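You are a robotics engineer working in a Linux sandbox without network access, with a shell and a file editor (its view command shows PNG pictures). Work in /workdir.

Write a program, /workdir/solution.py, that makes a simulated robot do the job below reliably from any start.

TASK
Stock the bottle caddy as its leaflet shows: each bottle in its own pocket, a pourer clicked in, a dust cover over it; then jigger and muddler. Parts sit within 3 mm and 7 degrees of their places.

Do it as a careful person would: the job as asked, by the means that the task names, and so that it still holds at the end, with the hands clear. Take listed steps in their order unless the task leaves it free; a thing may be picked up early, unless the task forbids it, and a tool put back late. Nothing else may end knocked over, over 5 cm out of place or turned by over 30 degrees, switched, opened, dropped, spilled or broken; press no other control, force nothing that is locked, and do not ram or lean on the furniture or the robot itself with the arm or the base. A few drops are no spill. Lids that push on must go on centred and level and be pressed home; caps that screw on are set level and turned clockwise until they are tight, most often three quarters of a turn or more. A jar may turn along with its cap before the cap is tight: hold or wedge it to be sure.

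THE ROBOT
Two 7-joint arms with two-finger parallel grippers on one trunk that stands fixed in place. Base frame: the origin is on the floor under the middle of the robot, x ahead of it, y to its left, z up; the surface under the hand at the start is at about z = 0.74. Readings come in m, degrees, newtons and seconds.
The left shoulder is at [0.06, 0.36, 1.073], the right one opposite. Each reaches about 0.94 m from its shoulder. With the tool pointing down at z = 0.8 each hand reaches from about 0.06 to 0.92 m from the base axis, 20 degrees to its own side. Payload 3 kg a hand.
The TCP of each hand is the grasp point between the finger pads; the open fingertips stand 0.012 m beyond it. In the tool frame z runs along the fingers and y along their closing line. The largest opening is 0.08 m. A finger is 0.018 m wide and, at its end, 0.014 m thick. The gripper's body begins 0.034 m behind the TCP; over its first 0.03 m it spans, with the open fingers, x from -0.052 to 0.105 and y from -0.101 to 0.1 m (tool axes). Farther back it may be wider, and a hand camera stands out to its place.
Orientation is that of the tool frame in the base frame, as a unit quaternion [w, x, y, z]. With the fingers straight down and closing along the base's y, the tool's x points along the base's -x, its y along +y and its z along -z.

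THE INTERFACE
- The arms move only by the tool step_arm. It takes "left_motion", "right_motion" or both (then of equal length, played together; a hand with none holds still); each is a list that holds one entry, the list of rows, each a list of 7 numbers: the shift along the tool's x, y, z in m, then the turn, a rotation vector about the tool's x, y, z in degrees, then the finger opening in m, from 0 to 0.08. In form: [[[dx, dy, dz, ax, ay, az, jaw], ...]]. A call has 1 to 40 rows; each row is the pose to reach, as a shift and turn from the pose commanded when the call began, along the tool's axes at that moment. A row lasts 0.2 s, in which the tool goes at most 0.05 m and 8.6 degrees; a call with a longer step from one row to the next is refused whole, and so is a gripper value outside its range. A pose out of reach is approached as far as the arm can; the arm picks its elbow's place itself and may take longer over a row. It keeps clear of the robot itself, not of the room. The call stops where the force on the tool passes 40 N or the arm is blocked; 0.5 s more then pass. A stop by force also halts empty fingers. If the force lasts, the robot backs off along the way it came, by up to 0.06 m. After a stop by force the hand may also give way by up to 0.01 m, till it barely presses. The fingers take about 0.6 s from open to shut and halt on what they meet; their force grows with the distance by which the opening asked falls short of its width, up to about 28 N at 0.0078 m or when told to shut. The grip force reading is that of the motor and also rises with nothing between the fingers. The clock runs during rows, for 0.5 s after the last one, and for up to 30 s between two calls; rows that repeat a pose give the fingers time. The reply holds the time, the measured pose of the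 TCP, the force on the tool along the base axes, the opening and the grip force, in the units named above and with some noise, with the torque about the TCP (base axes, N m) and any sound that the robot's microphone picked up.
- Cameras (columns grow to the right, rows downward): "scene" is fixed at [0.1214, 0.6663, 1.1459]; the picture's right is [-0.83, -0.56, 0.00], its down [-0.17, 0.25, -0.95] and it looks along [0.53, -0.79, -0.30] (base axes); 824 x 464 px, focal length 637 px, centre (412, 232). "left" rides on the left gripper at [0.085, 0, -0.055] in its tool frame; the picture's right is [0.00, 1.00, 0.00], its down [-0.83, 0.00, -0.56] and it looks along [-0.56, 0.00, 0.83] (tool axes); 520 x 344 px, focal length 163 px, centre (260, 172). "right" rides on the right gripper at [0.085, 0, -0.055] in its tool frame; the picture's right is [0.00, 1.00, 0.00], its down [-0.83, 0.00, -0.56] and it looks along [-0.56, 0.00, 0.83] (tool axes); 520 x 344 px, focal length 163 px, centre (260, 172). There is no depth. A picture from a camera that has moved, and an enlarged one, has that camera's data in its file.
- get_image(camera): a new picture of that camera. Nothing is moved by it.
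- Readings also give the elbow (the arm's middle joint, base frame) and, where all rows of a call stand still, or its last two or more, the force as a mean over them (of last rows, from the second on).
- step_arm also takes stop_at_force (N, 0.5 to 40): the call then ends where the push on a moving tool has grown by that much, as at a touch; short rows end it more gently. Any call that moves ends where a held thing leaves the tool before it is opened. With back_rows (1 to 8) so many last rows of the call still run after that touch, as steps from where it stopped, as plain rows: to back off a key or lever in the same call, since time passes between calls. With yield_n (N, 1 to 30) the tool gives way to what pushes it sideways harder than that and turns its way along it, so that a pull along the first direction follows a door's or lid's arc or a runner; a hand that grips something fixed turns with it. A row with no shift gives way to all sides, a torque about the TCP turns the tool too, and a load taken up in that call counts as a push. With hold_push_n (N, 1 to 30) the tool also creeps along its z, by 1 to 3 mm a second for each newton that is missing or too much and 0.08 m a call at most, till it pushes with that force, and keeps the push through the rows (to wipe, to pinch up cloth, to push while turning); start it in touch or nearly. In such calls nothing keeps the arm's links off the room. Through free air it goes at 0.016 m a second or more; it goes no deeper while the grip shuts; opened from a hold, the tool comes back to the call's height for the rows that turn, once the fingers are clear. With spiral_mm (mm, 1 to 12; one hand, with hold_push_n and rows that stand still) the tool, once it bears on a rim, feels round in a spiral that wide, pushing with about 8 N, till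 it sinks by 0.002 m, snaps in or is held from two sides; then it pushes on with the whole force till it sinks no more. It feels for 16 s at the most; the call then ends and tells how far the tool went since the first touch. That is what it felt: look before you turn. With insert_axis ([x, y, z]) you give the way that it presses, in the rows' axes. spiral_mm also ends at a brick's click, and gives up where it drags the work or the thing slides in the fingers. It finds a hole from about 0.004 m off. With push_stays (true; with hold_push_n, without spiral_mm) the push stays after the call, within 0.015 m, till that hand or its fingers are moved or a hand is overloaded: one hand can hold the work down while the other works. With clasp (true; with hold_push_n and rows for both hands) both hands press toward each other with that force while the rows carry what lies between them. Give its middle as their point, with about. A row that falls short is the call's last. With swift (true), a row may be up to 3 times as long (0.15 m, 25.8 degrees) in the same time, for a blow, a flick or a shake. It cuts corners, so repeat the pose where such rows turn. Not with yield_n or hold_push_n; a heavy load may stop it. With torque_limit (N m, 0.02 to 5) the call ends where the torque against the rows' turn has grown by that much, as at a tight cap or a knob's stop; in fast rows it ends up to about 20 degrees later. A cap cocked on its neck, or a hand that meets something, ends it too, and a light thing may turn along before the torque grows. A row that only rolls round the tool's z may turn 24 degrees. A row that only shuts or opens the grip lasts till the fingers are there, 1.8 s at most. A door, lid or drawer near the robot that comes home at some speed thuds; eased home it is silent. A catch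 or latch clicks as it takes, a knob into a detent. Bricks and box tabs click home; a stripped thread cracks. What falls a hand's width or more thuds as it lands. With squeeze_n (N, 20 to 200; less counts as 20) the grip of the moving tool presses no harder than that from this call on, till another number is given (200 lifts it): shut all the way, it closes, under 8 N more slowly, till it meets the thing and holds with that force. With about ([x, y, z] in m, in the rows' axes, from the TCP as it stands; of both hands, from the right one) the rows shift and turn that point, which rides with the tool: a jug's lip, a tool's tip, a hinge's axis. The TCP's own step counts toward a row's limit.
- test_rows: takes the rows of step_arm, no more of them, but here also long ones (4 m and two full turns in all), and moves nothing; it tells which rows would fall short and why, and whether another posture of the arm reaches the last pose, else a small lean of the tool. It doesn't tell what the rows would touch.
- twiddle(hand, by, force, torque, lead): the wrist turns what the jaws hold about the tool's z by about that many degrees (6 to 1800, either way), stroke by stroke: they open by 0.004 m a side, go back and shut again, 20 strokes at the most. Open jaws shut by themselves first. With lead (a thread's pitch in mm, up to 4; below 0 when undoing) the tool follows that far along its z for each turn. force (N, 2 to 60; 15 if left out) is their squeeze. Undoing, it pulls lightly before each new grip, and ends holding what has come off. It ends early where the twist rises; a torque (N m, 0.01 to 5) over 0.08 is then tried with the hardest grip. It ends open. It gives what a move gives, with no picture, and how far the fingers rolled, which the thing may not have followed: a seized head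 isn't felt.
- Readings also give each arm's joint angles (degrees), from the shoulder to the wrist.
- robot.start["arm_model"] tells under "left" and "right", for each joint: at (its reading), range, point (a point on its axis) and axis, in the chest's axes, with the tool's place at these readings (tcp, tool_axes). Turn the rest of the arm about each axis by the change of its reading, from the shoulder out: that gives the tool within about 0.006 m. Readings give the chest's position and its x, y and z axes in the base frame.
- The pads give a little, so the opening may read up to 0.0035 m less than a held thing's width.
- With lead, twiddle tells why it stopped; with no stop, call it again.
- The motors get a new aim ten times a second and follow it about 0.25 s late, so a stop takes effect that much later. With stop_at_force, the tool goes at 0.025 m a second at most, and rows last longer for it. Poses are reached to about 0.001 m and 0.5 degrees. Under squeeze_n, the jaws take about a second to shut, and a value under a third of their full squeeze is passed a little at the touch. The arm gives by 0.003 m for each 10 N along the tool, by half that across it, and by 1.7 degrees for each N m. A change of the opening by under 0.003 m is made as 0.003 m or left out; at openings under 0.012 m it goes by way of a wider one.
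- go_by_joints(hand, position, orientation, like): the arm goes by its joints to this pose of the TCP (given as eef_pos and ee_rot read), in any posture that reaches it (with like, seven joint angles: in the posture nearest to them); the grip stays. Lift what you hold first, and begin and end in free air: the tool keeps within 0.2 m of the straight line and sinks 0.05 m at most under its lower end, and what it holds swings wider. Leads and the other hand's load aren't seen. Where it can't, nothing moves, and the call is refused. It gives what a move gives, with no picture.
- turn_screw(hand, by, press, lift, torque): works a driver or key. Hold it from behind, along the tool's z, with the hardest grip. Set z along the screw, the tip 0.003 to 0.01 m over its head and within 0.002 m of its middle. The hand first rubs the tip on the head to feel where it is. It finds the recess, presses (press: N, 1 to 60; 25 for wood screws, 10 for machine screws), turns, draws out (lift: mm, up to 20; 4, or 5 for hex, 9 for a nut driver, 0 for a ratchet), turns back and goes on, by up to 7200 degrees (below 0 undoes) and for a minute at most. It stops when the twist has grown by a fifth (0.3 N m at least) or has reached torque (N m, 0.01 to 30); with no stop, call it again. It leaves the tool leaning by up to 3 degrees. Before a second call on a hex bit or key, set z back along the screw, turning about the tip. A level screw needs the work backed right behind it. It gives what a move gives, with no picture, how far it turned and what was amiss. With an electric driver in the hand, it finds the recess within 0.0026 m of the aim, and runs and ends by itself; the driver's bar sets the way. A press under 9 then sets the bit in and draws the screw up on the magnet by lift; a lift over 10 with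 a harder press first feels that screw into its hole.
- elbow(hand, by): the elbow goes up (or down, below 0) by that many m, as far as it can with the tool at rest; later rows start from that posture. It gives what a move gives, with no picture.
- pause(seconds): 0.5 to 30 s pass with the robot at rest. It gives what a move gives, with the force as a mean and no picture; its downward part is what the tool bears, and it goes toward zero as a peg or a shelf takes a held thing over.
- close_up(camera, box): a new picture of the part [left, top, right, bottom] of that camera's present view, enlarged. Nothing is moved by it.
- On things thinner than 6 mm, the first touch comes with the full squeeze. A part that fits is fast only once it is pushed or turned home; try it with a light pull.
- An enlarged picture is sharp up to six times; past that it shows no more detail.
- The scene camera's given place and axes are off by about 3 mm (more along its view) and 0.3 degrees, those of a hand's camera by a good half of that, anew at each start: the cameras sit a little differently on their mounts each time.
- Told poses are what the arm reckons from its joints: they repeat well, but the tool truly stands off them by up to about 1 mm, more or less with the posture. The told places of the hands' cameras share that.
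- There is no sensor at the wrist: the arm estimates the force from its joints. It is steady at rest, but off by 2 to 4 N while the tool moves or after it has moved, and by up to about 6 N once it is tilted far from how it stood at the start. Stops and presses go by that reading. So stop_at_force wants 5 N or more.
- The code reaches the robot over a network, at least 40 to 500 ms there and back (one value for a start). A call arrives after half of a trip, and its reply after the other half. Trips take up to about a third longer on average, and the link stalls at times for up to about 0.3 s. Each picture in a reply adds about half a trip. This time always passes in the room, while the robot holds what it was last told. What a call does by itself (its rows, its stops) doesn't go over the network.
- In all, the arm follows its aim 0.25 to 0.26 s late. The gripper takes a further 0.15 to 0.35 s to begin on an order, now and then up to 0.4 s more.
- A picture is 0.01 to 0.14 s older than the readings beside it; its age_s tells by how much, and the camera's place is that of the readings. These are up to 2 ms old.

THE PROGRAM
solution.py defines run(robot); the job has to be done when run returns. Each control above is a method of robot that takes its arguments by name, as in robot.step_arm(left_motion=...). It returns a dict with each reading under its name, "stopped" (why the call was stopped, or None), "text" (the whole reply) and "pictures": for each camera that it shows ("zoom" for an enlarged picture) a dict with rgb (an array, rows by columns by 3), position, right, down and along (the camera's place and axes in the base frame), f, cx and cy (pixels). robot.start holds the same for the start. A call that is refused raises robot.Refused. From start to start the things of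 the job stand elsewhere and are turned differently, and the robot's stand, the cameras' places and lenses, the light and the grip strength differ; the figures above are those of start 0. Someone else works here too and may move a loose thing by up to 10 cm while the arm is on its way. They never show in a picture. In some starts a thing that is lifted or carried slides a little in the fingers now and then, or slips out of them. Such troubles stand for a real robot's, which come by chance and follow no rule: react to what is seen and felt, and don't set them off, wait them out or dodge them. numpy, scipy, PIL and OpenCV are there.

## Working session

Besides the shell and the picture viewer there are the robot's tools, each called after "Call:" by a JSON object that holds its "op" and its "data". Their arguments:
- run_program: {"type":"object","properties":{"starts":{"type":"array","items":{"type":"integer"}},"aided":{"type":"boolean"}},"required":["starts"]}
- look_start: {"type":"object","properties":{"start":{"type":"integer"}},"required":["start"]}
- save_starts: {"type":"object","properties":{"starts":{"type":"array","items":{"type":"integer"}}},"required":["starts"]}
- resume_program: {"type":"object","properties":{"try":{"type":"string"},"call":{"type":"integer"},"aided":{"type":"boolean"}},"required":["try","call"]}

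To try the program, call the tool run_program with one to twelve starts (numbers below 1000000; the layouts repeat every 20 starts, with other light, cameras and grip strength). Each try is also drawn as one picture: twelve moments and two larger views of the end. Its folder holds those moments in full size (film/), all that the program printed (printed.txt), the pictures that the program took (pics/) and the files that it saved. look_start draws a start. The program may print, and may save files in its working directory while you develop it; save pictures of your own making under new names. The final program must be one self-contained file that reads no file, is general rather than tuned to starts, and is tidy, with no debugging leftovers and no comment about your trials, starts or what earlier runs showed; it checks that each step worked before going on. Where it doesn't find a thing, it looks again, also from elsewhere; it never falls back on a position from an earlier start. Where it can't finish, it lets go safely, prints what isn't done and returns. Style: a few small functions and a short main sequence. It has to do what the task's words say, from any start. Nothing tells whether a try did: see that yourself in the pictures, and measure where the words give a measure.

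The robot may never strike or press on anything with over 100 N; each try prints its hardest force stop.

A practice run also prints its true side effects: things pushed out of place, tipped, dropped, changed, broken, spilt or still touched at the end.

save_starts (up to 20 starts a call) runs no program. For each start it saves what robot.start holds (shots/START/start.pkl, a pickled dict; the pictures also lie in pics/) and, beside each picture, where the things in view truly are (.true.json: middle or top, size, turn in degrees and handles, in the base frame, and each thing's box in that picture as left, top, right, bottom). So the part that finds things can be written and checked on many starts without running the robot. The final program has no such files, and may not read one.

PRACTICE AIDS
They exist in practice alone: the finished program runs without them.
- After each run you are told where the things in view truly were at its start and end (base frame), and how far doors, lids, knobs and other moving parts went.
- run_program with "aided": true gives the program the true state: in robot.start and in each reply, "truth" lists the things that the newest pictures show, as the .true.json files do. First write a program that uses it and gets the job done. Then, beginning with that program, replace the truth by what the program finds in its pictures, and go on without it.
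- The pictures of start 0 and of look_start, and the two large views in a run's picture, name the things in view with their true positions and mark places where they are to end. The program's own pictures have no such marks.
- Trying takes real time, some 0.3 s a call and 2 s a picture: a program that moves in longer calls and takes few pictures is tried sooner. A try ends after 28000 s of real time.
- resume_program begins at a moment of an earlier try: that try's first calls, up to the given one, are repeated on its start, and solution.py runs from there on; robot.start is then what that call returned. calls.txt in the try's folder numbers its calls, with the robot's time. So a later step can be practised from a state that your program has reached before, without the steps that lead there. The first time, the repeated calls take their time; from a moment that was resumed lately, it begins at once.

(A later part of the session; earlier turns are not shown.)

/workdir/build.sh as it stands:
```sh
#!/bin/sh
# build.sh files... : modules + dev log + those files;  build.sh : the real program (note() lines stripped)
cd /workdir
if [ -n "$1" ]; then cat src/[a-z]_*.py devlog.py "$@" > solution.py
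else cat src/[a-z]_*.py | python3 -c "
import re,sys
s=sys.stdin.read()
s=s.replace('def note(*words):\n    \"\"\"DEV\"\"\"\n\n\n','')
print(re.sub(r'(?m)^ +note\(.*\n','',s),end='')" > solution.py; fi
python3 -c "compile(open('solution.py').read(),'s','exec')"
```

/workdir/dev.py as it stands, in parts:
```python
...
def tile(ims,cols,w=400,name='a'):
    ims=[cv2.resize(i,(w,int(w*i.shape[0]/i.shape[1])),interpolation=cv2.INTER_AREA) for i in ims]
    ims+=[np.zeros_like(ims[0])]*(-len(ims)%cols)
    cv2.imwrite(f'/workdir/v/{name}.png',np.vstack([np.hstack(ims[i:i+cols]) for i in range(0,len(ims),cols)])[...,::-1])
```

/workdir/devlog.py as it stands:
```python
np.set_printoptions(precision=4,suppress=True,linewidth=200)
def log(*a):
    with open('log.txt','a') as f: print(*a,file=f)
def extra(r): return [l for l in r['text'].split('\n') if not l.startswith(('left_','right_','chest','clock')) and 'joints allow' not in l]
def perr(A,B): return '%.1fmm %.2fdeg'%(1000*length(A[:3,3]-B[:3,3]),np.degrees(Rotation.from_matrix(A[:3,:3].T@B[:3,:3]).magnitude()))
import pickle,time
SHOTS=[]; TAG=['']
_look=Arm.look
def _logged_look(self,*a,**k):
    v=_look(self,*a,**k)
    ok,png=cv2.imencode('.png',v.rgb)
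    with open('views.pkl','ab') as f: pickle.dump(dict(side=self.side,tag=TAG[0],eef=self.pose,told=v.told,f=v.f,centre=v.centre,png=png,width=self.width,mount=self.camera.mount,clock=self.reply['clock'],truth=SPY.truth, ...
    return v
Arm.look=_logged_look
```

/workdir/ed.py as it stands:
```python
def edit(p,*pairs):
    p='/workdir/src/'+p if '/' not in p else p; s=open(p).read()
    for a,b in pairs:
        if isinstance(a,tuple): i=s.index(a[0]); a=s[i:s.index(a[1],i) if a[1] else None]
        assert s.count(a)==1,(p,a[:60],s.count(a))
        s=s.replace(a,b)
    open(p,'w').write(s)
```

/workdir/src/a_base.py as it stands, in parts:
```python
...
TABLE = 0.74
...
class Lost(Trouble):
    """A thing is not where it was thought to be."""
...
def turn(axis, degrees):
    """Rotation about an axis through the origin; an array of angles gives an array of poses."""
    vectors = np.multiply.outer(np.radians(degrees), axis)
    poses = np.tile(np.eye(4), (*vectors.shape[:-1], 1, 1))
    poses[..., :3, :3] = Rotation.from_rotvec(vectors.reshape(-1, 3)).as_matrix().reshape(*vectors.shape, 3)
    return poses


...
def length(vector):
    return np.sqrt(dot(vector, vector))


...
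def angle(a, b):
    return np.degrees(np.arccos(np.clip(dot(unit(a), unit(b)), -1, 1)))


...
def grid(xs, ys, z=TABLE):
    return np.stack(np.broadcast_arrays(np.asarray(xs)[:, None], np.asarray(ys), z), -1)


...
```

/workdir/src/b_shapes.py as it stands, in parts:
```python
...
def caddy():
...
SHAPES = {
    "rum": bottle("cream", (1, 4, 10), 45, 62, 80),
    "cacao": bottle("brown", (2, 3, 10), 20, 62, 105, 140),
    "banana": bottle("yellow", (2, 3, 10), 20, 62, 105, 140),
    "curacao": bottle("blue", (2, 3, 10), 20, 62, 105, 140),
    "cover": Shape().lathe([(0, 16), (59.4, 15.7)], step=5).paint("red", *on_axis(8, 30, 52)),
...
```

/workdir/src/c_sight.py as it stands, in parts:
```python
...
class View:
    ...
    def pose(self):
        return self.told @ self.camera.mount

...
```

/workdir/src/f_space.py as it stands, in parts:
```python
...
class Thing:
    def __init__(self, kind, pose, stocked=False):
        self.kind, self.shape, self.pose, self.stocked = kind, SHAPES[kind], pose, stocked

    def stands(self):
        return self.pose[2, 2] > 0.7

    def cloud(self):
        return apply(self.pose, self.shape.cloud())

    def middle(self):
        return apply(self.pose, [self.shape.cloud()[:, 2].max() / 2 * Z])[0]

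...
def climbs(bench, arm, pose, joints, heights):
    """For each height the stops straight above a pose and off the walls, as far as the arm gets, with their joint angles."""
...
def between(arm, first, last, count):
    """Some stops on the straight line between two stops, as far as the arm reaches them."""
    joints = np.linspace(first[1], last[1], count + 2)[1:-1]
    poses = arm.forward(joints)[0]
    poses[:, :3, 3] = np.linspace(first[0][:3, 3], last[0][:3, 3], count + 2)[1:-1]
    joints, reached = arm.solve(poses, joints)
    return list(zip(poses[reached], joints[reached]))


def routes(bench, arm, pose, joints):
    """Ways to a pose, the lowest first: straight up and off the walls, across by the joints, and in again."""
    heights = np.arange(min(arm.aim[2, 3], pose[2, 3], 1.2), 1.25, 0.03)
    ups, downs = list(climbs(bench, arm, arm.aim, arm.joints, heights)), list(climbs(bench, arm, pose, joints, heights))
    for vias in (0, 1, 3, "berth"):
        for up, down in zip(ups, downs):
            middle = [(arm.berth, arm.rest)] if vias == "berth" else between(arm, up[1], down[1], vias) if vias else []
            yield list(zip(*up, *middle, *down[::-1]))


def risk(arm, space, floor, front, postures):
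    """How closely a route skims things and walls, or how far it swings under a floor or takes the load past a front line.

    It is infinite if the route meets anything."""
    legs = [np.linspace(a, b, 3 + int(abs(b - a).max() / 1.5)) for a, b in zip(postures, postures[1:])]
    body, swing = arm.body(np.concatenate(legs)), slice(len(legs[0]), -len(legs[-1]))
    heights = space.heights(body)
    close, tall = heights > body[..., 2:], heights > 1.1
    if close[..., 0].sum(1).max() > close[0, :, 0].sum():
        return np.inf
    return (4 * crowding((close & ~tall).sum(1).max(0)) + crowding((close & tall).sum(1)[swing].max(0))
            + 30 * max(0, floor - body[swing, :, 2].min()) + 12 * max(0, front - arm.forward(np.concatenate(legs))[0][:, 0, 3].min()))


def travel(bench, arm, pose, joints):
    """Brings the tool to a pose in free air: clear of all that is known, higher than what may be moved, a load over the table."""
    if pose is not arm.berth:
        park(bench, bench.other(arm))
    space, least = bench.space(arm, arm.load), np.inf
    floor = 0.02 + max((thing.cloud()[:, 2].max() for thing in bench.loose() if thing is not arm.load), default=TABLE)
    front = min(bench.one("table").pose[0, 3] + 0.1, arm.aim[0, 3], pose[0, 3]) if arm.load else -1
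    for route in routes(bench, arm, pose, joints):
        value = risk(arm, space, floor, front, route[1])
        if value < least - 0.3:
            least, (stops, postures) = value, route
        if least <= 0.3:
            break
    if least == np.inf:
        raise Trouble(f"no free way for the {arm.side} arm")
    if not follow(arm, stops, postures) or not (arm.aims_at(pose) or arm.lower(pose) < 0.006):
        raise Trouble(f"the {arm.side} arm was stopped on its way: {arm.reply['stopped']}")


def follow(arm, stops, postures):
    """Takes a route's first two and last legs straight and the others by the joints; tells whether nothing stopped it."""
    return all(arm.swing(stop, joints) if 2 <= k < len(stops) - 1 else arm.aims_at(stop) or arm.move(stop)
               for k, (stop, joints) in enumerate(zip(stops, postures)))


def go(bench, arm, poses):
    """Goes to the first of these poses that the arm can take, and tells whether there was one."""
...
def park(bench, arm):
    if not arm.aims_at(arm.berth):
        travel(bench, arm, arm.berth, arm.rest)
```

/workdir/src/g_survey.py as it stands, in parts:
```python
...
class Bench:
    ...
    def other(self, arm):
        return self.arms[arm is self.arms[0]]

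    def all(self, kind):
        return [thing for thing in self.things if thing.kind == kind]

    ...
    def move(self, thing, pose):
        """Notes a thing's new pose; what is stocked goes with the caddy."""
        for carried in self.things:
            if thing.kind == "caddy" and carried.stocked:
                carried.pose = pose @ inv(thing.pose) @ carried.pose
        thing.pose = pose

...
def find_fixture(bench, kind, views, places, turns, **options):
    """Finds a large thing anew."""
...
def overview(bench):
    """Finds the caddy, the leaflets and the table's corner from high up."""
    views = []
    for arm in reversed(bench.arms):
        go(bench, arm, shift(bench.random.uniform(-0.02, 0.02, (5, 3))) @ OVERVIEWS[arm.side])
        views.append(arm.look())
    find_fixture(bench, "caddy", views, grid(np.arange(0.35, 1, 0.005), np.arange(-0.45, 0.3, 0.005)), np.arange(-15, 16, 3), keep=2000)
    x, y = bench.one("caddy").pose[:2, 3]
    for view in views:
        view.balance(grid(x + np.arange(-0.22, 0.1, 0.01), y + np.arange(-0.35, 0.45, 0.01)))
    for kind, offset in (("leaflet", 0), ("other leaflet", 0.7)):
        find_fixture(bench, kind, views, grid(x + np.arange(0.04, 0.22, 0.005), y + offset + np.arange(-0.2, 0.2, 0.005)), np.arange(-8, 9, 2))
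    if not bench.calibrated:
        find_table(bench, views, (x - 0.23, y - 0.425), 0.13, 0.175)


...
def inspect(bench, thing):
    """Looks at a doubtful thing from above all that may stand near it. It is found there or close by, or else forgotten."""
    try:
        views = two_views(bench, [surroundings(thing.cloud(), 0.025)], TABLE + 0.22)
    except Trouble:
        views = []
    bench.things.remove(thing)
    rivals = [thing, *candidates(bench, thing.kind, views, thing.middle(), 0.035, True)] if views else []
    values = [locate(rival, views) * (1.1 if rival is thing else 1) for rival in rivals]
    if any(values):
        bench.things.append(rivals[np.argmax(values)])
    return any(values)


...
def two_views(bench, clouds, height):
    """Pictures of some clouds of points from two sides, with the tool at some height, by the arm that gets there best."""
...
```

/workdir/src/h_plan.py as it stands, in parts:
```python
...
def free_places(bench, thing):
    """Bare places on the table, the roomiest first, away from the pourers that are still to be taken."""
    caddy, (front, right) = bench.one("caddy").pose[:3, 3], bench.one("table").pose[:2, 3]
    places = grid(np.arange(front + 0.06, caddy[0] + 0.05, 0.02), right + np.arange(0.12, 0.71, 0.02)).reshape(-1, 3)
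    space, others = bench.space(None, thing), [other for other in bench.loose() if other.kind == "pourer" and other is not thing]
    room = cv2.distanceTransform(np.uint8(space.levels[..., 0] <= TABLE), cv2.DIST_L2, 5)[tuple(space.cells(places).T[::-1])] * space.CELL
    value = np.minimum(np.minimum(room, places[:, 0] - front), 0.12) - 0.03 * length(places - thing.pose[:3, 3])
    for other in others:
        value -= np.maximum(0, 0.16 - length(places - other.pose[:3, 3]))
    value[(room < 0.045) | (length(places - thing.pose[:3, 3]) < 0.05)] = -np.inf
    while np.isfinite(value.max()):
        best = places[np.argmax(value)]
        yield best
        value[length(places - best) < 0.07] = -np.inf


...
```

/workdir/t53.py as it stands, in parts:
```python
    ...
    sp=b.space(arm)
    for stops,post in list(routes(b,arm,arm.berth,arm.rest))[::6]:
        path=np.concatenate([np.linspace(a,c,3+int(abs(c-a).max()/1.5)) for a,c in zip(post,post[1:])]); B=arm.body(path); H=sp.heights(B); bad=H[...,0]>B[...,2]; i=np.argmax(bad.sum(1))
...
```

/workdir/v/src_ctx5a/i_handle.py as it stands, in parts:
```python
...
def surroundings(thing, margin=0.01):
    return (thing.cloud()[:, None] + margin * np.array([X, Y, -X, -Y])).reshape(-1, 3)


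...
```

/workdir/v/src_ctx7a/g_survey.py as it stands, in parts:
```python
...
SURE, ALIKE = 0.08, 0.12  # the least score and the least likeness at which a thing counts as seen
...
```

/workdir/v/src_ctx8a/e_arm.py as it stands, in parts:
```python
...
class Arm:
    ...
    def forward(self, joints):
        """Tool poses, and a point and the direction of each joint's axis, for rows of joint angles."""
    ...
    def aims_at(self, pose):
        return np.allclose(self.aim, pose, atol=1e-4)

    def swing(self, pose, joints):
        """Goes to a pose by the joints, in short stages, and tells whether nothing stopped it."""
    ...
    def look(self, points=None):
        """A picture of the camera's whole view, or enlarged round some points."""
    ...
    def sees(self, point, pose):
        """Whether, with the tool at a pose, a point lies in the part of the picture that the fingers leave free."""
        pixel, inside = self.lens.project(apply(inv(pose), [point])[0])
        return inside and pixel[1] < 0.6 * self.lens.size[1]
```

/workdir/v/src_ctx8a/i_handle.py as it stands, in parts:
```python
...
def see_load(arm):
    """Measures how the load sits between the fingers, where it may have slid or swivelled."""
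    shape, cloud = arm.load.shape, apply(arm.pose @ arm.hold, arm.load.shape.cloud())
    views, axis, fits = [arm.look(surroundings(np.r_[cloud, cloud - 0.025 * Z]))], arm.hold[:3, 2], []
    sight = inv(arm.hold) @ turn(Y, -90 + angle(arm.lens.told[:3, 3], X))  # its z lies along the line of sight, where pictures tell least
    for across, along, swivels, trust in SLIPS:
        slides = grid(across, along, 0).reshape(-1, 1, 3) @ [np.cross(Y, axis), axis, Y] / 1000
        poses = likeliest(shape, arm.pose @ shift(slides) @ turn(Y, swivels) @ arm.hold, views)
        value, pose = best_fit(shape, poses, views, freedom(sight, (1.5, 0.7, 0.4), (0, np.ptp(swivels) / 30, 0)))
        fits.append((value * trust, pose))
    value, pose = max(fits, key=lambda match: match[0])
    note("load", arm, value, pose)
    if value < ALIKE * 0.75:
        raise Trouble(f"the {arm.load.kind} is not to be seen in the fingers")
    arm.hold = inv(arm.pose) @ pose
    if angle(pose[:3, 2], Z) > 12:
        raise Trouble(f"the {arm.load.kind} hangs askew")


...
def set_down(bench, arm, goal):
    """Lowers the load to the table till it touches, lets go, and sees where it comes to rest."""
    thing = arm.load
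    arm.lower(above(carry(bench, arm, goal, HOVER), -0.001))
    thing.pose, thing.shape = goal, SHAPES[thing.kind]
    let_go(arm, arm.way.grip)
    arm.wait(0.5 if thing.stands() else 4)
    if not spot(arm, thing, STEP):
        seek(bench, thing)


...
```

```bash
cd /workdir && cp -r src v/src_ctx9a && cat ed.py && cat > /tmp/e1.py <<'EOF'
from ed import edit
edit('i_handle.py',
('''    if value < ALIKE * 0.75:
        raise Lost("the caddy is not where it was")
    bench.move(caddy, pose)
''','''    if value > ALIKE * 0.75:
        bench.move(caddy, pose)
    elif arm.sees(caddy.pose[:3, 3], arm.pose):
        raise Lost("the caddy is not where it was")
'''),
('''    thing.pose, thing.shape = goal, SHAPES[thing.kind]
''','''    thing.haunts.append(thing.pose[:3, 3])
    thing.pose, thing.shape = goal, SHAPES[thing.kind]
'''),
('''    sight = inv(arm.hold) @ turn(Y, -90 + angle(arm.lens.told[:3, 3], X))  # its z lies along the line of sight, where pictures tell least
''','''    sight = inv(arm.hold) @ turn(Y, angle(arm.lens.told[:3, 3], X) - 90)  # pictures tell least along its z
'''))
edit('f_space.py',
('''SHAPES[kind], pose, stocked
''','''SHAPES[kind], pose, stocked
        self.haunts = []  # the places that it was moved away from
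'''),
(('def routes(bench','def risk('),'''def routes(bench, arm, pose, joints):
    """Ways to a pose, the lowest first, each with a surcharge: up and off the walls, across by the joints, and in again."""
    heights = np.arange(min(arm.aim[2, 3], pose[2, 3], 1.2), 1.25, 0.03)
    ups, downs = list(climbs(bench, arm, arm.aim, arm.joints, heights)), list(climbs(bench, arm, pose, joints, heights))
    for count, (up, down) in itertools.product((0, 1, 3), zip(ups, downs)):
        yield 0, [*up, *between(arm, up[1], down[1], count), *down[::-1]]
    for up, down in zip(ups, downs):
        yield 0, [*up, (arm.berth, arm.rest), *down[::-1]]
    for shares in bench.random.uniform(-0.2, 1.2, (150, 7)):  # some joints go ahead of the others
        via = np.clip(up[1][1] + shares * (down[1][1] - up[1][1]), arm.low, arm.high)
        yield 20, [*up, (arm.forward(via[None])[0][0], via), *down[::-1]]


'''),
('''    for route in routes(bench, arm, pose, joints):
        value = risk(arm, space, floor, front, route[1])
        if value < least - 0.3:
            least, (stops, postures) = value, route
        if least <= 0.3:
            break
''','''    for surcharge, route in routes(bench, arm, pose, joints):
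        if least <= surcharge + 0.3:
            break
        value = surcharge + risk(arm, space, floor, front, [posture for _, posture in route])
        if value < least - 0.3:
            least, best = value, route
'''),
('not follow(arm, stops, postures) or','not follow(arm, best) or'),
(('def follow(','def go('),'''def follow(arm, route):
    """Takes a route's first two and last legs straight and the others by the joints; tells whether nothing stopped it."""
    return all(arm.swing(stop, joints) if 2 <= k < len(route) - 1 else arm.aims_at(stop) or arm.move(stop)
               for k, (stop, joints) in enumerate(route))


'''),
('''    """Some stops on the straight line between two stops, as far as the arm reaches them."""
''','''    """Some stops on the straight line between two stops, as far as the arm reaches them."""
    if not count:
        return []
'''))
edit('g_survey.py',
('''    try:
        views = two_views(bench, [surroundings(thing.cloud(), 0.025)], TABLE + 0.22)
''','''    reach = max(0.035, 0 if thing.stands() else thing.shape.cloud()[:, 2].max() / 2.2)
    try:
        views = two_views(bench, [surroundings(thing.cloud(), reach - 0.01)], TABLE + 0.22)
'''),
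('thing.middle(), 0.035, True)]','thing.middle(), reach, True)]'))
edit('h_plan.py',
('''away from the pourers that are still to be taken."""''','''away from where the thing was and from all that lies."""'''),
('''if other.kind == "pourer" and other is not thing]''','''if not other.stands() and other is not thing]'''),
('''        value -= np.maximum(0, 0.16 - length(places - other.pose[:3, 3]))
''','''        value -= np.maximum(0, (0.16 if other.kind == "pourer" else 0.22) - length(places - other.pose[:3, 3]))
    for haunt in thing.haunts:
        value -= np.maximum(0, 0.1 - length(places - haunt))
'''))
EOF
PYTHONPATH=. python3 /tmp/e1.py && ./build.sh devrun.py && sed -i 's/    for stops,post in list(routes(b,arm,arm.berth,arm.rest))\[::6\]:/    RR=list(routes(b,arm,arm.berth,arm.rest)); print(sorted(round(s+risk(arm,sp,.8,-1,[p for _,p in r]),1) for s,r in RR)[:60])\n    for stops,post in []:/' t53.py && time python3 t53.py a
```

```text
def edit(p,*pairs):
    p='/workdir/src/'+p if '/' not in p else p; s=open(p).read()
    for a,b in pairs:
        if isinstance(a,tuple): i=s.index(a[0]); a=s[i:s.index(a[1],i) if a[1] else None]
        assert s.count(a)==1,(p,a[:60],s.count(a))
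        s=s.replace(a,b)
    open(p,'w').write(s)
[[106.3681  41.1298 -68.1625 135.5772 -51.2487  20.6058 -53.3736]] [ True] [-154.  -89. -154.   34. -154.  -23. -201.] [154.  89. 154. 164. 154. 169. 111.] [ 0.7094 -0.4096 -0.5736]
[np.float64(20.0), np.float64(20.0), np.float64(20.0), np.float64(20.0), np.float64(20.0), np.float64(20.0), np.float64(20.0), np.float64(20.0), np.float64(20.2), np.float64(20.2), np.float64(20.2), np.float64(20.5), np.float64(20.5), inf, inf, inf, inf, inf, inf, inf, inf, inf, inf, inf, inf, inf, inf, inf, inf, inf, inf, inf, inf, inf, inf, inf, inf, inf, inf, inf, inf, inf, inf, inf, inf, inf, inf, inf, inf, inf, inf, inf, inf, inf, inf, inf, inf, inf, inf, inf]
real	0m5.127s
user	0m5.197s
sys	0m0.124s
```

```bash
cd /workdir && export OMP_NUM_THREADS=1 OPENBLAS_NUM_THREADS=1; (HOOK=hook1.py python3 mock.py "[1,14,15]" > o1.txt 2>&1 &) ; HOOK=hook1.py python3 mock.py "[16,17,18]" > o2.txt 2>&1; sleep 20; tail -n 8 o1.txt o2.txt | cut -c1-260; awk 'length>140' src/*.py | cut -c1-200
```

```text
==> o1.txt <==
1  baR0 le "/workdir/src/f_space.py", line 135, in travel if not follow(arm, best) or not (arm.aims_at(pose) or arm.lower(pose) < 0.006): TypeError: follow() missing 1 required positional argument: 'postures' END calls 1 clock 0.0 real 1 MB 189
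14  (pouw19)R10 le "/workdir/src/f_space.py", line 135, in travel if not follow(arm, best) or not (arm.aims_at(pose) or arm.lower(pose) < 0.006): TypeError: follow() missing 1 required positional argument: 'postures' END calls 1 clock 0.0 real 5 MB 233
15  caR0 le "/workdir/src/f_space.py", line 135, in travel if not follow(arm, best) or not (arm.aims_at(pose) or arm.lower(pose) < 0.006): TypeError: follow() missing 1 required positional argument: 'postures' END calls 1 clock 0.0 real 7 MB 258

==> o2.txt <==
16  caR0 le "/workdir/src/f_space.py", line 135, in travel if not follow(arm, best) or not (arm.aims_at(pose) or arm.lower(pose) < 0.006): TypeError: follow() missing 1 required positional argument: 'postures' END calls 1 clock 0.0 real 2 MB 220
17  caR0 le "/workdir/src/f_space.py", line 135, in travel if not follow(arm, best) or not (arm.aims_at(pose) or arm.lower(pose) < 0.006): TypeError: follow() missing 1 required positional argument: 'postures' END calls 1 clock 0.0 real 1 MB 226
18  caR0 le "/workdir/src/f_space.py", line 135, in travel if not follow(arm, best) or not (arm.aims_at(pose) or arm.lower(pose) < 0.006): TypeError: follow() missing 1 required positional argument: 'postures' END calls 1 clock 0.0 real 3 MB 237
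        find_fixture(bench, kind, views, grid(x + np.arange(0.04, 0.22, 0.005), y + offset + np.arange(-0.2, 0.2, 0.005)), np.arange(-8, 9, 2))
            views += [arm.look(tile) for tile in tiles if arm.sees(tile.mean(0), arm.pose) and length(tile.mean(0) - arm.pose[:3, 3]) < 0.44]
```

```bash
cd /workdir && cat hook1.py; cat mock.py | head -80; cat sum.py
```

```text
_travel=travel
def travel(bench,arm,pose,joints):
    try: _travel(bench,arm,pose,joints)
    except Trouble:
        print('FAIL',arm.side,'from',arm.aim[:3,3].round(2),arm.joints.round(0),'to',pose[:3,3].round(2),joints.round(0),'tilt %.0f>%.0f'%(angle(arm.aim[:3,2],-Z),angle(pose[:3,2],-Z)),bench.corner)
        space=bench.space(arm,arm.load); n=0
        for stops,postures in routes(bench,arm,pose,joints):
            n+=1
            if n%5!=1: continue
            path=np.concatenate([np.linspace(a,b,3+int(abs(b-a).max()/1.5)) for a,b in zip(postures,postures[1:])])
            B=arm.body(path); H=space.heights(B)
            bad=H[...,0]>B[...,2]; i=np.argmax(bad.sum(1)); j=np.flatnonzero(bad[i])
            nl=arm.links(path[:1]).shape[1]
            print('   h%.2f v%d worst@%d/%d n%d'%(stops[0][2,3],len(stops)-4,i,len(path),len(j)),'links' if j[0]<nl else 'hand',B[i,j].mean(0).round(2),'H%.2f'%H[i,j,-1].max())
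        print('   routes',n); raise
_next=next_move
def next_move(bench,kind,goal):
    t0=time.time()
    try: return _next(bench,kind,goal)
    except Trouble:
        pickle.dump(([(t.kind,t.pose,t.stocked) for t in bench.things],kind,goal),open(f'v/stuck{N}.pkl','wb')); raise
    finally:
        if time.time()-t0>25: print('  slow',N,kind,round(time.time()-t0))
_risk=risk; RISKS=[]
def risk(*a): RISKS.append(_risk(*a)); return RISKS[-1]
_tr2=travel
def travel(bench,arm,pose,joints):
    if pose is not arm.berth: park(bench,bench.other(arm))
    RISKS.clear(); _tr2(bench,arm,pose,joints)
    if min(RISKS)>.6: print('  risk',N,'%.1f'%min(RISKS),arm.side,pose[:3,3].round(2))

_follow=follow
def follow(arm,stops,postures):
    if arm.load:
        q=np.concatenate([np.linspace(a,b,15) for a,b in zip(postures,postures[1:])]); T=arm.forward(q)[0][:,:3,3]; f=BENCH[0].one('table').pose[0,3]
        STAT.append((arm.load.kind[:2],T[:,0].min()-f,min(T[0,0],T[-1,0])-f,T[:,2].max(),length(np.diff(T,axis=0)).sum(),len(stops)-4))
    return _follow(arm,stops,postures)
STAT=[]; _wd=withdraw
def withdraw(b):
    print('   off:',*['%s%.2f/%.2f'%s[:3] for s in STAT if s[1]<min(s[2],.1)-.02],'| top %.2f mean %.2f len %.2f vias'%(max(s[3] for s in STAT),np.mean([s[3] for s in STAT]),np.mean([s[4] for s in STAT])),[s[5] for s in STAT if s[5]]); STAT.clear(); return _wd(b)
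"""python3 mock.py [layouts] : runs the whole program on a kinematic mock, perception stubbed"""
import sys,glob,os
for f in sorted(glob.glob('/workdir/src/[a-z]_*.py'))+['devlog.py','devrun.py']: exec(compile(open(f).read(),f,'exec'))
Arm.look=_look
VERBOSE=len(sys.argv)>2; LINES=[]
def log(*a):
    LINES.append(' '.join(map(str,a)))
    if VERBOSE: print(*a,flush=True)
def swinglog(a,q):
    T=a.forward(np.linspace(a.joints,q,30))[0][:,:3,3]; u=unit(T[-1]-T[0]); d=T-T[0]
    if VERBOSE: print('     swing',a.side[0],(q-a.joints).round(0),'off %.2f sink %.2f'%(length(d-np.outer(d@u,u)).max(),min(T[0,2],T[-1,2])-T[:,2].min()),T[-1].round(2))
class Mock:
    class Refused(Exception): pass
    def __init__(s,n):
        s.start=pickle.load(open(f'/workdir/shots/{n}/start.pkl','rb')); s.state=dict(s.start); s.arms={k:Arm(s,k) for k in('left','right')}; s.snap=False
    def reply(s,text=''):
        for k,a in s.arms.items():
            s.state.update({k+'_eef_pos':a.pose[:3,3],k+'_ee_rot':np.roll(Rotation.from_matrix(a.pose[:3,:3]).as_quat(),1),k+'_joint angles':a.joints,k+'_gripper_width':a.width})
        return {**s.state,'stopped':None,'text':text}
    def go_by_joints(s,hand,position,orientation,like):
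        a=s.arms[hand]; swinglog(a,np.array(like)); a.pose=shift(position); a.pose[:3,:3]=Rotation.from_quat(np.roll(orientation,-1)).as_matrix(); a.joints=np.array(like); return s.reply()
    def step_arm(s,**k):
        side='left' if 'left_motion' in k else 'right'; a=s.arms[side]; rows=np.array(k[side+'_motion'][0]); P=a.pose
        d=np.diff(np.r_[np.zeros((1,7)),rows],axis=0); assert len(rows)<=40 and length(d[:,:3]).max()<=.05 and length(d[:,3:6]).max()<=8.6
        for r in (rows[len(rows)//2],rows[-1]):
            a.pose=P@shift(r[:3])@turn(r[3:6],1); q,ok=a.solve(a.pose[None],a.joints); a.joints=q[0]
        if not ok[0] and k.get('stop_at_force',0)<30: log('SHORT',side,a.pose[:3,3].round(3),q[0].round(0))
        a.width=rows[-1,6] or WIDTH[0]
        if k.get('stop_at_force',0)>30: return s.reply('heard: snap')
        return s.reply()
    def pause(s,seconds): return s.reply()
    def pic(s,camera):
        T=s.arms[camera].pose@s.arms[camera].lens.told
        return dict(rgb=np.random.randint(0,255,(34,52,3),np.uint8),f=16,cx=26,cy=17,right=T[:3,0],down=T[:3,1],along=T[:3,2],position=T[:3,3])
    def get_image(s,camera): return {'pictures':{camera:s.pic(camera)}}
    def close_up(s,camera,box): return {'pictures':{'zoom':s.pic(camera)}}
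WIDTH=[0]; _close=close_on
def close_on(arm,pose,grip,*a): WIDTH[0]=grip.width; return _close(arm,pose,grip,*a)
def fit(shape,pose,*a,**k): return pose
def score(*a): return .2
def likeness(*a): return .2
def likeliest(shape,poses,*a): poses=poses.reshape(-1,4,4); return poses[len(poses)//2][None][:0 if len(a)>1 else 1]
def search(shape,poses,views,*a,**k): poses=poses.reshape(-1,4,4); return [(.2,poses[len(poses)//2])]
def agreement(e,shape,poses,views): return np.ones(len(poses))
def empty_hands(b):
    if b.in_doubt and b.things: raise KeyboardInterrupt
def survey(b):
    b.in_doubt=False; b.things=[Thing(k,P) for k,P in pickle.load(open(f'v/things{N}.pkl','rb'))]; b.arms[0].set_berth(max(b.corner[1]+.17,-.5))
_see=see_spout; _work=work_spout; RNG=np.random.default_rng(1)
def see_spout(b,spout,bottle):
    _see(b,spout,bottle); spout.err=getattr(spout,'err',RNG.uniform(-180,180))
    spout.pose=shift(spout.pose[:3,3])@turn(Z,np.degrees(np.arctan2(*b.one('caddy').pose[1::-1,0]))-90-spout.err); return spout.err
_pinch=plan_pinch
def plan_pinch(b,spout,w): o=_pinch(b,spout,w); spout.err-=o[-1]; return o
if 'HOOK' in os.environ: exec(open(os.environ['HOOK']).read())
for N in eval(sys.argv[1]):
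    LINES.clear(); out=''
    try: run(Mock(N))
    except KeyboardInterrupt: pass
    for l in LINES:
        w=l.split()
        if l[0]=='#': out+=(' '+w[3][:2] if w[2]=='STOCK' else ' (%s%s)'%(w[3][:3],w[-2]))+w[-4][0].upper()+w[-3][4:-2]
        elif w[0]=='pinch': out+=',%s%.0f'%(w[1][0],float(w[2]))
        elif w[0] in('EXC','END','SHORT','trouble'): out+=' '+l[-200:]
    print(N,out,flush=True)
"""sum.py N : compact digest of the logs of run N (default: last)"""
import sys,glob,re
ds=sorted(glob.glob('/workdir/runs/*_start*')); n=sys.argv[1] if len(sys.argv)>1 else ds[-1].split('/')[-1][:3]
for d in glob.glob(f'/workdir/runs/{int(n):03d}_start*'):
    out=d.split('start')[-1]+':'
    quiet=False
    for l in open(d+'/log.txt'):
        w=l.split()
        if not w: continue
        if w[0] in('closed','lower') or l[0]=='#': quiet=False
        if l[0]=='#': out+=(' '+w[3][:2] if w[2]=='STOCK' else ' (%s%s)'%(w[3][:3],w[-2]))+w[-4][0].upper()+w[-1][4:]
        elif w[0]=='inspect': out+=' ?'+w[2][:2]; quiet=True
        elif w[0]=='refuted': out+='-'
        elif w[0]=='spot' and quiet: out+='%d'%(100*float(w[1]))+('' if max(abs(float(x)) for x in (re.search(r'e\[(.*?)\]',l) or [0,'0'])[1].split())<5 else 'x')+'/'
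        elif w[0]=='pinch': out+=',%s%.0f'%(w[1][0],float(w[2]))
        elif w[0]=='!' and 'snap' in l: out+='*'
        elif w[0] in('spot','load','recaddy','spout'):
            e=re.search(r'e\[(.*?)\]',l); e=max(abs(float(x)) for x in e.group(1).split()) if e else 0
            t=re.search(r'tilt([\d.]+)/(\d+)',l); t=abs(min(float(t.group(1)),180-float(t.group(1)))-min(float(t.group(2)),180-float(t.group(2)))) if t else 0
            sl=re.search(r'slid \[(.*?)\] \[(.*?)\]',l); sl=max(abs(float(x)) for x in (sl.group(1)+' '+sl.group(2)).split()) if sl else 0
            if float(w[1])<.11 or e>1.9 or t>3.5 or sl>3.5: out+='\n     '+' '.join(w)
        elif w[0]=='lower' and float(w[1])>2.5 or w[0] in('EXC','END','trouble','MOVED','REFUSED','!','DONE','DROPPED'): out+='\n     '+' '.join(w)[:220 if w[0]!='EXC' else 600]
    print(out)
```

```bash
cd /workdir && cat > hook1.py <<'EOF'
_next=next_move
def next_move(bench,kind,goal):
    t0=time.time()
    try: return _next(bench,kind,goal)
    except Trouble:
        pickle.dump(([(t.kind,t.pose,t.stocked) for t in bench.things],kind,goal),open(f'v/stuck{N}.pkl','wb')); raise
    finally:
        if time.time()-t0>25: print('  slow',N,kind,round(time.time()-t0))
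_risk=risk; RISKS=[]
def risk(*a): RISKS.append(_risk(*a)); return RISKS[-1]
_tr2=travel
def travel(bench,arm,pose,joints):
    if pose is not arm.berth: park(bench,bench.other(arm))
    RISKS.clear(); _tr2(bench,arm,pose,joints)
    if min(RISKS)>.6: print('  risk',N,'%.1f'%min(RISKS),arm.side,pose[:3,3].round(2))
EOF
cat > /tmp/e2.py <<'EOF'
from ed import edit
edit('g_survey.py',
('''        find_fixture(bench, kind, views, grid(x + np.arange(0.04, 0.22, 0.005), y + offset + np.arange(-0.2, 0.2, 0.005)), np.arange(-8, 9, 2))
''','''        places = grid(x + np.arange(0.04, 0.22, 0.005), y + offset + np.arange(-0.2, 0.2, 0.005))
        find_fixture(bench, kind, views, places, np.arange(-8, 9, 2))
'''),
('''    find_fixture(bench, "caddy", views, grid(np.arange(0.35, 1, 0.005), np.arange(-0.45, 0.3, 0.005)), np.arange(-15, 16, 3), keep=2000)
''','''    places = grid(np.arange(0.35, 1, 0.005), np.arange(-0.45, 0.3, 0.005))
    find_fixture(bench, "caddy", views, places, np.arange(-15, 16, 3), keep=2000)
'''),
('''            views += [arm.look(tile) for tile in tiles if arm.sees(tile.mean(0), arm.pose) and length(tile.mean(0) - arm.pose[:3, 3]) < 0.44]
''','''            nearby = [tile for tile in tiles if length(tile.mean(0) - arm.pose[:3, 3]) < 0.44]
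            views += [arm.look(tile) for tile in nearby if arm.sees(tile.mean(0), arm.pose)]
'''))
EOF
PYTHONPATH=. python3 /tmp/e2.py; export OMP_NUM_THREADS=1 OPENBLAS_NUM_THREADS=1; (HOOK=hook1.py python3 mock.py "[1,14,15]" > o1.txt 2>&1 &) ; HOOK=hook1.py python3 mock.py "[16,17,18]" > o2.txt 2>&1; sleep 30; tail -n 12 o1.txt o2.txt | cut -c1-300
```

```text
==> o1.txt <==
  risk 1 3.4 right [ 0.83 -0.05  1.01]
1  baR0 cuR0 caR0 ruL1 poR5,r30,r45 poR7,r45,r30,r30 (mudw22)R3 (pouw25++)R14 poR2,r0,r15 (pouw19)R16 poR3,r0,r0 coR2 coR1 coR1 coR1 jiR0 muR0 END calls 668 clock 0.0 real 76 MB 231
14  (pouw19)R10 SHORT right [ 0.333 -0.481  0.86 ] [ -23.   -9.   -3.  164.    7.   39. -167.] cuR0 SHORT right [ 0.333 -0.481  0.86 ] [ -23.   -9.   -2.  164.    7.   39. -167.] caL0 ruR0 baR0 poR2,r0,r0 poR3,l0,r0 (pouw29)R15 poR2,r0,r0 (mudw22)R3 (pouw39+)R14 poR3,r0,r0 coL1 coL1 coL2 coR3 jiL0 m
  risk 15 2.2 right [ 0.44 -0.24  0.86]
  risk 15 3.2 right [ 0.58 -0.02  0.98]
15  caR0 cuR0 baR0 ruL0 poR7,r0,r0 (pouw29)R12 poR2,l0,r0 (pouw39++)R17 poR2,l0,r0 (mudw22)R3 (pouw39+)R13 poR2,r0,r0 coR1 coL1 coR2 coR2 jiR0 muL0 END calls 676 clock 0.0 real 57 MB 277

==> o2.txt <==
16  caR0 ruL0 baR0 cuL1 (pouw19)L9 poL2,r0,r0 (pouw29)R11 poL2,r15,r0 (pouw29)R11 poR2,r0,r0 (pouw39)R12 poL2,r0,r0 coR1 coR1 coR1 coR1 jiR0 muR0 END calls 669 clock 0.0 real 82 MB 221
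17  caR0 ruL0 cuR0 baR0 poL3,r0,r0 (pouw25)R9 poR2,r0,r0 (pouw19)R10 poL2,r0,r0 (pouw39)R12 poR2,r0,r0 coL1 coR1 coR4 coR1 jiL0 muR0 END calls 658 clock 0.0 real 51 MB 264
  risk 18 4.4 right [ 0.78 -0.02  0.99]
  risk 18 4.4 right [ 0.74 -0.02  1.05]
  slow 18 pourer 27
18  caR0 baR0 cuR0 ruL0 poL4,r0,r15 (pouw39)R12 poR2,r0,r0 (mudw22)R4 poR6,r0,r0 (pouw25++)R17 poR3,r0,r0 coR1 coR1 coR1 coR1 jiR0 muL0 END calls 628 clock 0.0 real 77 MB 264
```

```bash
cd /workdir && ./build.sh && grep -n "note(\|DEV" solution.py; wc -l solution.py; cp solution.py v/solution_031.py
```

```text
1593 solution.py
```

Call:
{"op": "run_program", "data": {"starts": [221,234,235,236,237,238]}}

```text
start 221: the program ran to its end; ended at 1544 s after 878 calls; force stops 0; side effects: none; picture: runs/031_start221/film.png
truly, at the start (base frame, m): bottle caddy middle [0.792, -0.16, 0.765], turned -90.0 degrees; white rum bottle middle [0.925, 0.165, 0.82], turned -104.0 degrees; dust cover middle [0.662, -0.06, 0.77], turned 165.0 degrees; cacao liqueur bottle middle [0.724, 0.059, 0.82], turned -50.0 degrees; dust cover middle [0.677, -0.147, 0.77], turned 56.0 degrees; banana liqueur bottle middle [0.595, 0.128, 0.82], turned -84.0 degrees; dust cover middle [0.627, -0.413, 0.77], turned 4.0 degrees; blue curacao bottle middle [0.62, 0.054, 0.82], turned 180.0 degrees; dust cover middle [0.598, -0.16, 0.77], turned -88.0 degrees; brass jigger middle [0.611, -0.326, 0.777], turned 26.0 degrees; beech muddler middle [0.851, -0.435, 0.817], turned -88.0 degrees; pourer middle [0.872, -0.529, 0.752], turned 85.0 degrees; pourer middle [0.664, -0.501, 0.752], turned -56.0 degrees; pourer middle [0.942, -0.412, 0.752], turned -158.0 degrees; pourer middle [0.684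, -0.289, 0.752], turned -109.0 degrees; cream charger middle [0.66, 0.28, 0.782], turned -90.0 degrees
truly, at the end (base frame, m): bottle caddy middle [0.792, -0.16, 0.765], turned -90.0 degrees; white rum bottle middle [0.83, -0.049, 0.836], turned -149.0 degrees; dust cover middle [0.829, -0.123, 0.946], turned -121.0 degrees; cacao liqueur bottle middle [0.83, -0.123, 0.836], turned -79.0 degrees; dust cover middle [0.83, -0.197, 0.946], turned 100.0 degrees; banana liqueur bottle middle [0.83, -0.197, 0.836], turned -84.0 degrees; dust cover middle [0.83, -0.271, 0.946], turned 111.0 degrees; blue curacao bottle middle [0.83, -0.271, 0.836], turned 103.0 degrees; dust cover middle [0.83, -0.049, 0.946], turned -89.0 degrees; brass jigger middle [0.748, -0.086, 0.793], turned 32.0 degrees; beech muddler middle [0.746, -0.234, 0.824], turned -73.0 degrees; pourer middle [0.83, -0.197, 0.931], turned -90.0 degrees; pourer middle [0.83, -0.049, 0.931], turned -90.0 degrees; pourer middle [0.83, -0.271, 0.931], turned -90.0 degrees; pourer middle [0.83, -0.123, 0.931], turned -89.0 degrees

start 234: the program ran to its end; ended at 3935 s after 2587 calls; force stops 0; side effects: none; picture: runs/031_start234/film.png
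truly, at the start (base frame, m): bottle caddy middle [0.492, -0.26, 0.765], turned -90.0 degrees; white rum bottle middle [0.504, 0.056, 0.82], turned -60.0 degrees; dust cover middle [0.325, -0.209, 0.77], turned 120.0 degrees; cacao liqueur bottle middle [0.365, -0.052, 0.82], turned -16.0 degrees; dust cover middle [0.363, -0.144, 0.77], turned -22.0 degrees; banana liqueur bottle middle [0.67, 0.02, 0.82], turned 101.0 degrees; dust cover middle [0.36, -0.366, 0.77], turned -50.0 degrees; blue curacao bottle middle [0.342, 0.096, 0.82], turned -162.0 degrees; dust cover middle [0.37, -0.269, 0.77], turned -95.0 degrees; brass jigger middle [0.45, -0.034, 0.777], turned 146.0 degrees; beech muddler middle [0.597, -0.554, 0.817], turned -88.0 degrees; pourer middle [0.552, -0.449, 0.753], turned -102.0 degrees; pourer middle [0.394, -0.62, 0.752], turned -112.0 degrees; pourer middle [0.657, -0.581, 0.752], turned 124.0 degrees; pourer middle [0.571, -0.645, 0.752], turned 38.0 degrees; cream charger middle [0.48, 0.18, 0.782], turned -90.0 degrees
truly, at the end (base frame, m): bottle caddy middle [0.492, -0.26, 0.765], turned -90.0 degrees; white rum bottle middle [0.531, -0.15, 0.836], turned -1.0 degrees; dust cover middle [0.325, -0.209, 0.77], turned 120.0 degrees; cacao liqueur bottle middle [0.531, -0.224, 0.836], turned -17.0 degrees; dust cover middle [0.363, -0.144, 0.77], turned -22.0 degrees; banana liqueur bottle middle [0.531, -0.297, 0.836], turned 145.0 degrees; dust cover middle [0.36, -0.366, 0.77], turned -50.0 degrees; blue curacao bottle middle [0.53, -0.371, 0.836], turned 7.0 degrees; dust cover middle [0.37, -0.269, 0.77], turned -95.0 degrees; brass jigger middle [0.45, -0.034, 0.777], turned 146.0 degrees; beech muddler middle [0.351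, -0.557, 0.808], turned -133.0 degrees; pourer middle [0.531, -0.15, 0.931], turned -89.0 degrees; pourer middle [0.401, -0.688, 0.75], turned 91.0 degrees; pourer middle [0.531, -0.224, 0.931], turned -89.0 degrees; pourer middle [0.182, -0.08, 0.058], turned 81.0 degrees; red nozzle middle [0.34, 0.41, 0.751], turned -90.0 degrees
Stopped: no pourer is to be seen. Not done: pourer for the banana, pourer for the curacao, cover for the rum, cover for the cacao, cover for the banana, cover for the curacao, jigger, muddler.

start 235: the program ran to its end; ended at 1588 s after 949 calls; force stops 0; side effects: none; picture: runs/031_start235/film.png
truly, at the start (base frame, m): bottle caddy middle [0.551, -0.126, 0.765], turned -89.0 degrees; white rum bottle middle [0.664, 0.238, 0.82], turned 108.0 degrees; dust cover middle [0.349, 0.013, 0.77], turned 176.0 degrees; cacao liqueur bottle middle [0.365, 0.196, 0.82], turned 84.0 degrees; dust cover middle [0.399, -0.166, 0.77], turned -9.0 degrees; banana liqueur bottle middle [0.519, 0.192, 0.82], turned 160.0 degrees; dust cover middle [0.355, -0.266, 0.77], turned -42.0 degrees; blue curacao bottle middle [0.418, 0.081, 0.82], turned -124.0 degrees; dust cover middle [0.38, -0.419, 0.77], turned -125.0 degrees; brass jigger middle [0.413, -0.08, 0.777], turned -19.0 degrees; beech muddler middle [0.604, -0.365, 0.817], turned -93.0 degrees; pourer middle [0.654, -0.349, 0.752], turned 0.0 degrees; pourer middle [0.526, -0.385, 0.762], turned -109.0 degrees; pourer middle [0.676, -0.395, 0.752], turned 139.0 degrees; pourer middle [0.431, -0.244, 0.752], turned 53.0 degrees; pourer drying block middle [0.544, -0.363, 0.76], turned -93.0 degrees
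truly, at the end (base frame, m): bottle caddy middle [0.551, -0.126, 0.765], turned -89.0 degrees; white rum bottle middle [0.588, -0.015, 0.836], turned -10.0 degrees; dust cover middle [0.588, -0.015, 0.946], turned -34.0 degrees; cacao liqueur bottle middle [0.589, -0.089, 0.836], turned 85.0 degrees; dust cover middle [0.59, -0.089, 0.946], turned -9.0 degrees; banana liqueur bottle middle [0.59, -0.163, 0.836], turned -141.0 degrees; dust cover middle [0.591, -0.237, 0.946], turned -132.0 degrees; blue curacao bottle middle [0.591, -0.237, 0.836], turned -123.0 degrees; dust cover middle [0.591, -0.163, 0.946], turned -170.0 degrees; brass jigger middle [0.505, -0.054, 0.793], turned 147.0 degrees; beech muddler middle [0.507, -0.2, 0.824], turned -91.0 degrees; pourer middle [0.59, -0.163, 0.931], turned -89.0 degrees; pourer middle [0.589, -0.089, 0.931], turned -89.0 degrees; charger sleeve middle [0.4, 0.42, 0.77], turned -90.0 degrees; white nozzle middle [0.39, 0.495, 0.751], turned -90.0 degrees; red nozzle middle [0.39, 0.56, 0.751], turned -90.0 degrees

start 236: the program ran to its end; ended at 1824 s after 890 calls; force stops 0; side effects: none; picture: runs/031_start236/film.png
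truly, at the start (base frame, m): bottle caddy middle [0.642, -0.11, 0.765], turned -90.0 degrees; white rum bottle middle [0.557, 0.261, 0.82], turned -177.0 degrees; dust cover middle [0.51, -0.26, 0.77], turned 175.0 degrees; cacao liqueur bottle middle [0.464, -0.062, 0.82], turned 96.0 degrees; dust cover middle [0.563, -0.446, 0.77], turned 167.0 degrees; banana liqueur bottle middle [0.694, 0.117, 0.82], turned -85.0 degrees; dust cover middle [0.44, -0.167, 0.77], turned 139.0 degrees; blue curacao bottle middle [0.842, 0.171, 0.82], turned 112.0 degrees; dust cover middle [0.446, -0.266, 0.77], turned -89.0 degrees; brass jigger middle [0.517, 0.185, 0.777], turned 29.0 degrees; beech muddler middle [0.694, -0.35, 0.817], turned -95.0 degrees; pourer middle [0.519, -0.143, 0.752], turned 163.0 degrees; pourer middle [0.747, -0.373, 0.752], turned -52.0 degrees; pourer middle [0.463, -0.451, 0.752], turned 89.0 degrees; pourer middle [0.503, -0.35, 0.753], turned 133.0 degrees; cream charger middle [0.63, 0.33, 0.782], turned -90.0 degrees
truly, at the end (base frame, m): bottle caddy middle [0.642, -0.11, 0.765], turned -90.0 degrees; white rum bottle middle [0.681, 0.002, 0.836], turned 65.0 degrees; dust cover middle [0.68, -0.073, 0.946], turned -32.0 degrees; cacao liqueur bottle middle [0.68, -0.073, 0.836], turned 96.0 degrees; dust cover middle [0.681, 0.001, 0.946], turned -149.0 degrees; banana liqueur bottle middle [0.681, -0.147, 0.836], turned -70.0 degrees; dust cover middle [0.681, -0.148, 0.946], turned 49.0 degrees; blue curacao bottle middle [0.681, -0.221, 0.836], turned -173.0 degrees; dust cover middle [0.681, -0.222, 0.946], turned 136.0 degrees; brass jigger middle [0.596, -0.036, 0.793], turned 33.0 degrees; beech muddler middle [0.598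, -0.184, 0.824], turned -155.0 degrees; pourer middle [0.681, 0.002, 0.931], turned -88.0 degrees; pourer middle [0.681, -0.221, 0.931], turned -89.0 degrees; pourer middle [0.681, -0.147, 0.931], turned -89.0 degrees; charger sleeve middle [0.5, 0.42, 0.77], turned -90.0 degrees; white nozzle middle [0.49, 0.495, 0.751], turned -90.0 degrees

start 237: the program ran to its end; ended at 1289 s after 757 calls; force stops 0; side effects: none; picture: runs/031_start237/film.png
truly, at the start (base frame, m): bottle caddy middle [0.642, -0.11, 0.765], turned -90.0 degrees; white rum bottle middle [0.586, 0.21, 0.82], turned -69.0 degrees; dust cover middle [0.482, -0.128, 0.77], turned -4.0 degrees; cacao liqueur bottle middle [0.49, 0.075, 0.82], turned 27.0 degrees; dust cover middle [0.474, -0.367, 0.77], turned 114.0 degrees; banana liqueur bottle middle [0.698, 0.108, 0.82], turned -152.0 degrees; dust cover middle [0.513, -0.483, 0.77], turned 80.0 degrees; blue curacao bottle middle [0.613, 0.089, 0.82], turned -8.0 degrees; dust cover middle [0.453, -0.481, 0.77], turned 97.0 degrees; brass jigger middle [0.474, -0.23, 0.777], turned 155.0 degrees; beech muddler middle [0.697, -0.36, 0.817], turned -93.0 degrees; pourer middle [0.428, -0.134, 0.752], turned -10.0 degrees; pourer middle [0.622, -0.465, 0.752], turned 44.0 degrees; pourer middle [0.412, -0.262, 0.752], turned -27.0 degrees; pourer middle [0.577, -0.346, 0.762], turned 163.0 degrees; caddy leaflet middle [0.844, -0.11, 0.873], turned -90.0 degrees
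truly, at the end (base frame, m): bottle caddy middle [0.642, -0.11, 0.765], turned -90.0 degrees; white rum bottle middle [0.68, 0.001, 0.836], turned 128.0 degrees; dust cover middle [0.681, 0.001, 0.946], turned 177.0 degrees; cacao liqueur bottle middle [0.681, -0.073, 0.836], turned 25.0 degrees; dust cover middle [0.68, -0.073, 0.946], turned -141.0 degrees; banana liqueur bottle middle [0.681, -0.147, 0.836], turned -155.0 degrees; dust cover middle [0.681, -0.221, 0.946], turned -70.0 degrees; blue curacao bottle middle [0.681, -0.221, 0.836], turned -9.0 degrees; dust cover middle [0.681, -0.147, 0.946], turned -158.0 degrees; brass jigger middle [0.598, -0.036, 0.793], turned -18.0 degrees; beech muddler middle [0.597, -0.184, 0.824], turned -93.0 degrees; pourer middle [0.68, 0.001, 0.931], turned -88.0 degrees; pourer middle [0.681, -0.073, 0.931], turned -90.0 degrees; pourer middle [0.681, -0.221, 0.931], turned -88.0 degrees; pourer middle [0.681, -0.147, 0.931], turned -90.0 degrees; charger sleeve middle [0.5, 0.42, 0.77], turned -90.0 degrees

start 238: the program ran to its end; ended at 1870 s after 931 calls; force stops 0; side effects: none; picture: runs/031_start238/film.png
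truly, at the start (base frame, m): bottle caddy middle [0.745, -0.135, 0.765], turned -87.0 degrees; white rum bottle middle [0.733, 0.124, 0.82], turned -24.0 degrees; dust cover middle [0.532, -0.295, 0.77], turned 7.0 degrees; cacao liqueur bottle middle [0.575, 0.16, 0.82], turned 155.0 degrees; dust cover middle [0.696, -0.482, 0.77], turned -163.0 degrees; banana liqueur bottle middle [0.588, -0.023, 0.82], turned -78.0 degrees; dust cover middle [0.528, -0.145, 0.77], turned -128.0 degrees; blue curacao bottle middle [0.682, 0.257, 0.82], turned 83.0 degrees; dust cover middle [0.577, -0.427, 0.77], turned 38.0 degrees; brass jigger middle [0.653, 0.112, 0.777], turned -121.0 degrees; beech muddler middle [0.795, -0.365, 0.817], turned -90.0 degrees; pourer middle [0.633, -0.469, 0.752], turned 97.0 degrees; pourer middle [0.847, -0.369, 0.752], turned 36.0 degrees; pourer middle [0.787, -0.437, 0.752], turned -146.0 degrees; pourer middle [0.607, -0.141, 0.752], turned -145.0 degrees; pourer drying block middle [0.735, -0.365, 0.76], turned -90.0 degrees
truly, at the end (base frame, m): bottle caddy middle [0.745, -0.135, 0.765], turned -87.0 degrees; white rum bottle middle [0.776, -0.023, 0.836], turned -79.0 degrees; dust cover middle [0.79, -0.244, 0.946], turned 110.0 degrees; cacao liqueur bottle middle [0.78, -0.096, 0.836], turned -20.0 degrees; dust cover middle [0.776, -0.023, 0.946], turned -43.0 degrees; banana liqueur bottle middle [0.784, -0.171, 0.836], turned -14.0 degrees; dust cover middle [0.78, -0.096, 0.946], turned -173.0 degrees; blue curacao bottle middle [0.79, -0.244, 0.836], turned 146.0 degrees; dust cover middle [0.784, -0.17, 0.946], turned 37.0 degrees; brass jigger middle [0.695, -0.065, 0.793], turned -117.0 degrees; beech muddler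 middle [0.703, -0.212, 0.824], turned -116.0 degrees; pourer middle [0.784, -0.171, 0.931], turned -88.0 degrees; pourer middle [0.78, -0.096, 0.931], turned -87.0 degrees; pourer middle [0.79, -0.244, 0.931], turned -86.0 degrees; pourer middle [0.776, -0.023, 0.931], turned -88.0 degrees
```

```bash
cd /workdir; ls runs/031_start234 | head; wc -l runs/031_start234/calls.txt; head -5 runs/031_start234/calls.txt | cut -c1-300; ls runs/031_start234/pics | wc -l; cat runs/031_start234/printed.txt | head; du -sh runs; df -h . | tail -1
```

```text
calls.txt
film
film.png
pics
printed.txt
solution.py
2587 runs/031_start234/calls.txt
1 1.6 s pause
2 3.4 s pause
3 4.7 s go_by_joints
4 6.9 s go_by_joints
5 8.0 s pause
1698
Stopped: no pourer is to be seen. Not done: pourer for the banana, pourer for the curacao, cover for the rum, cover for the cacao, cover for the banana, cover for the curacao, jigger, muddler.
6.3G	runs
/dev/vda        252G  8.1G   74G  10% /
```

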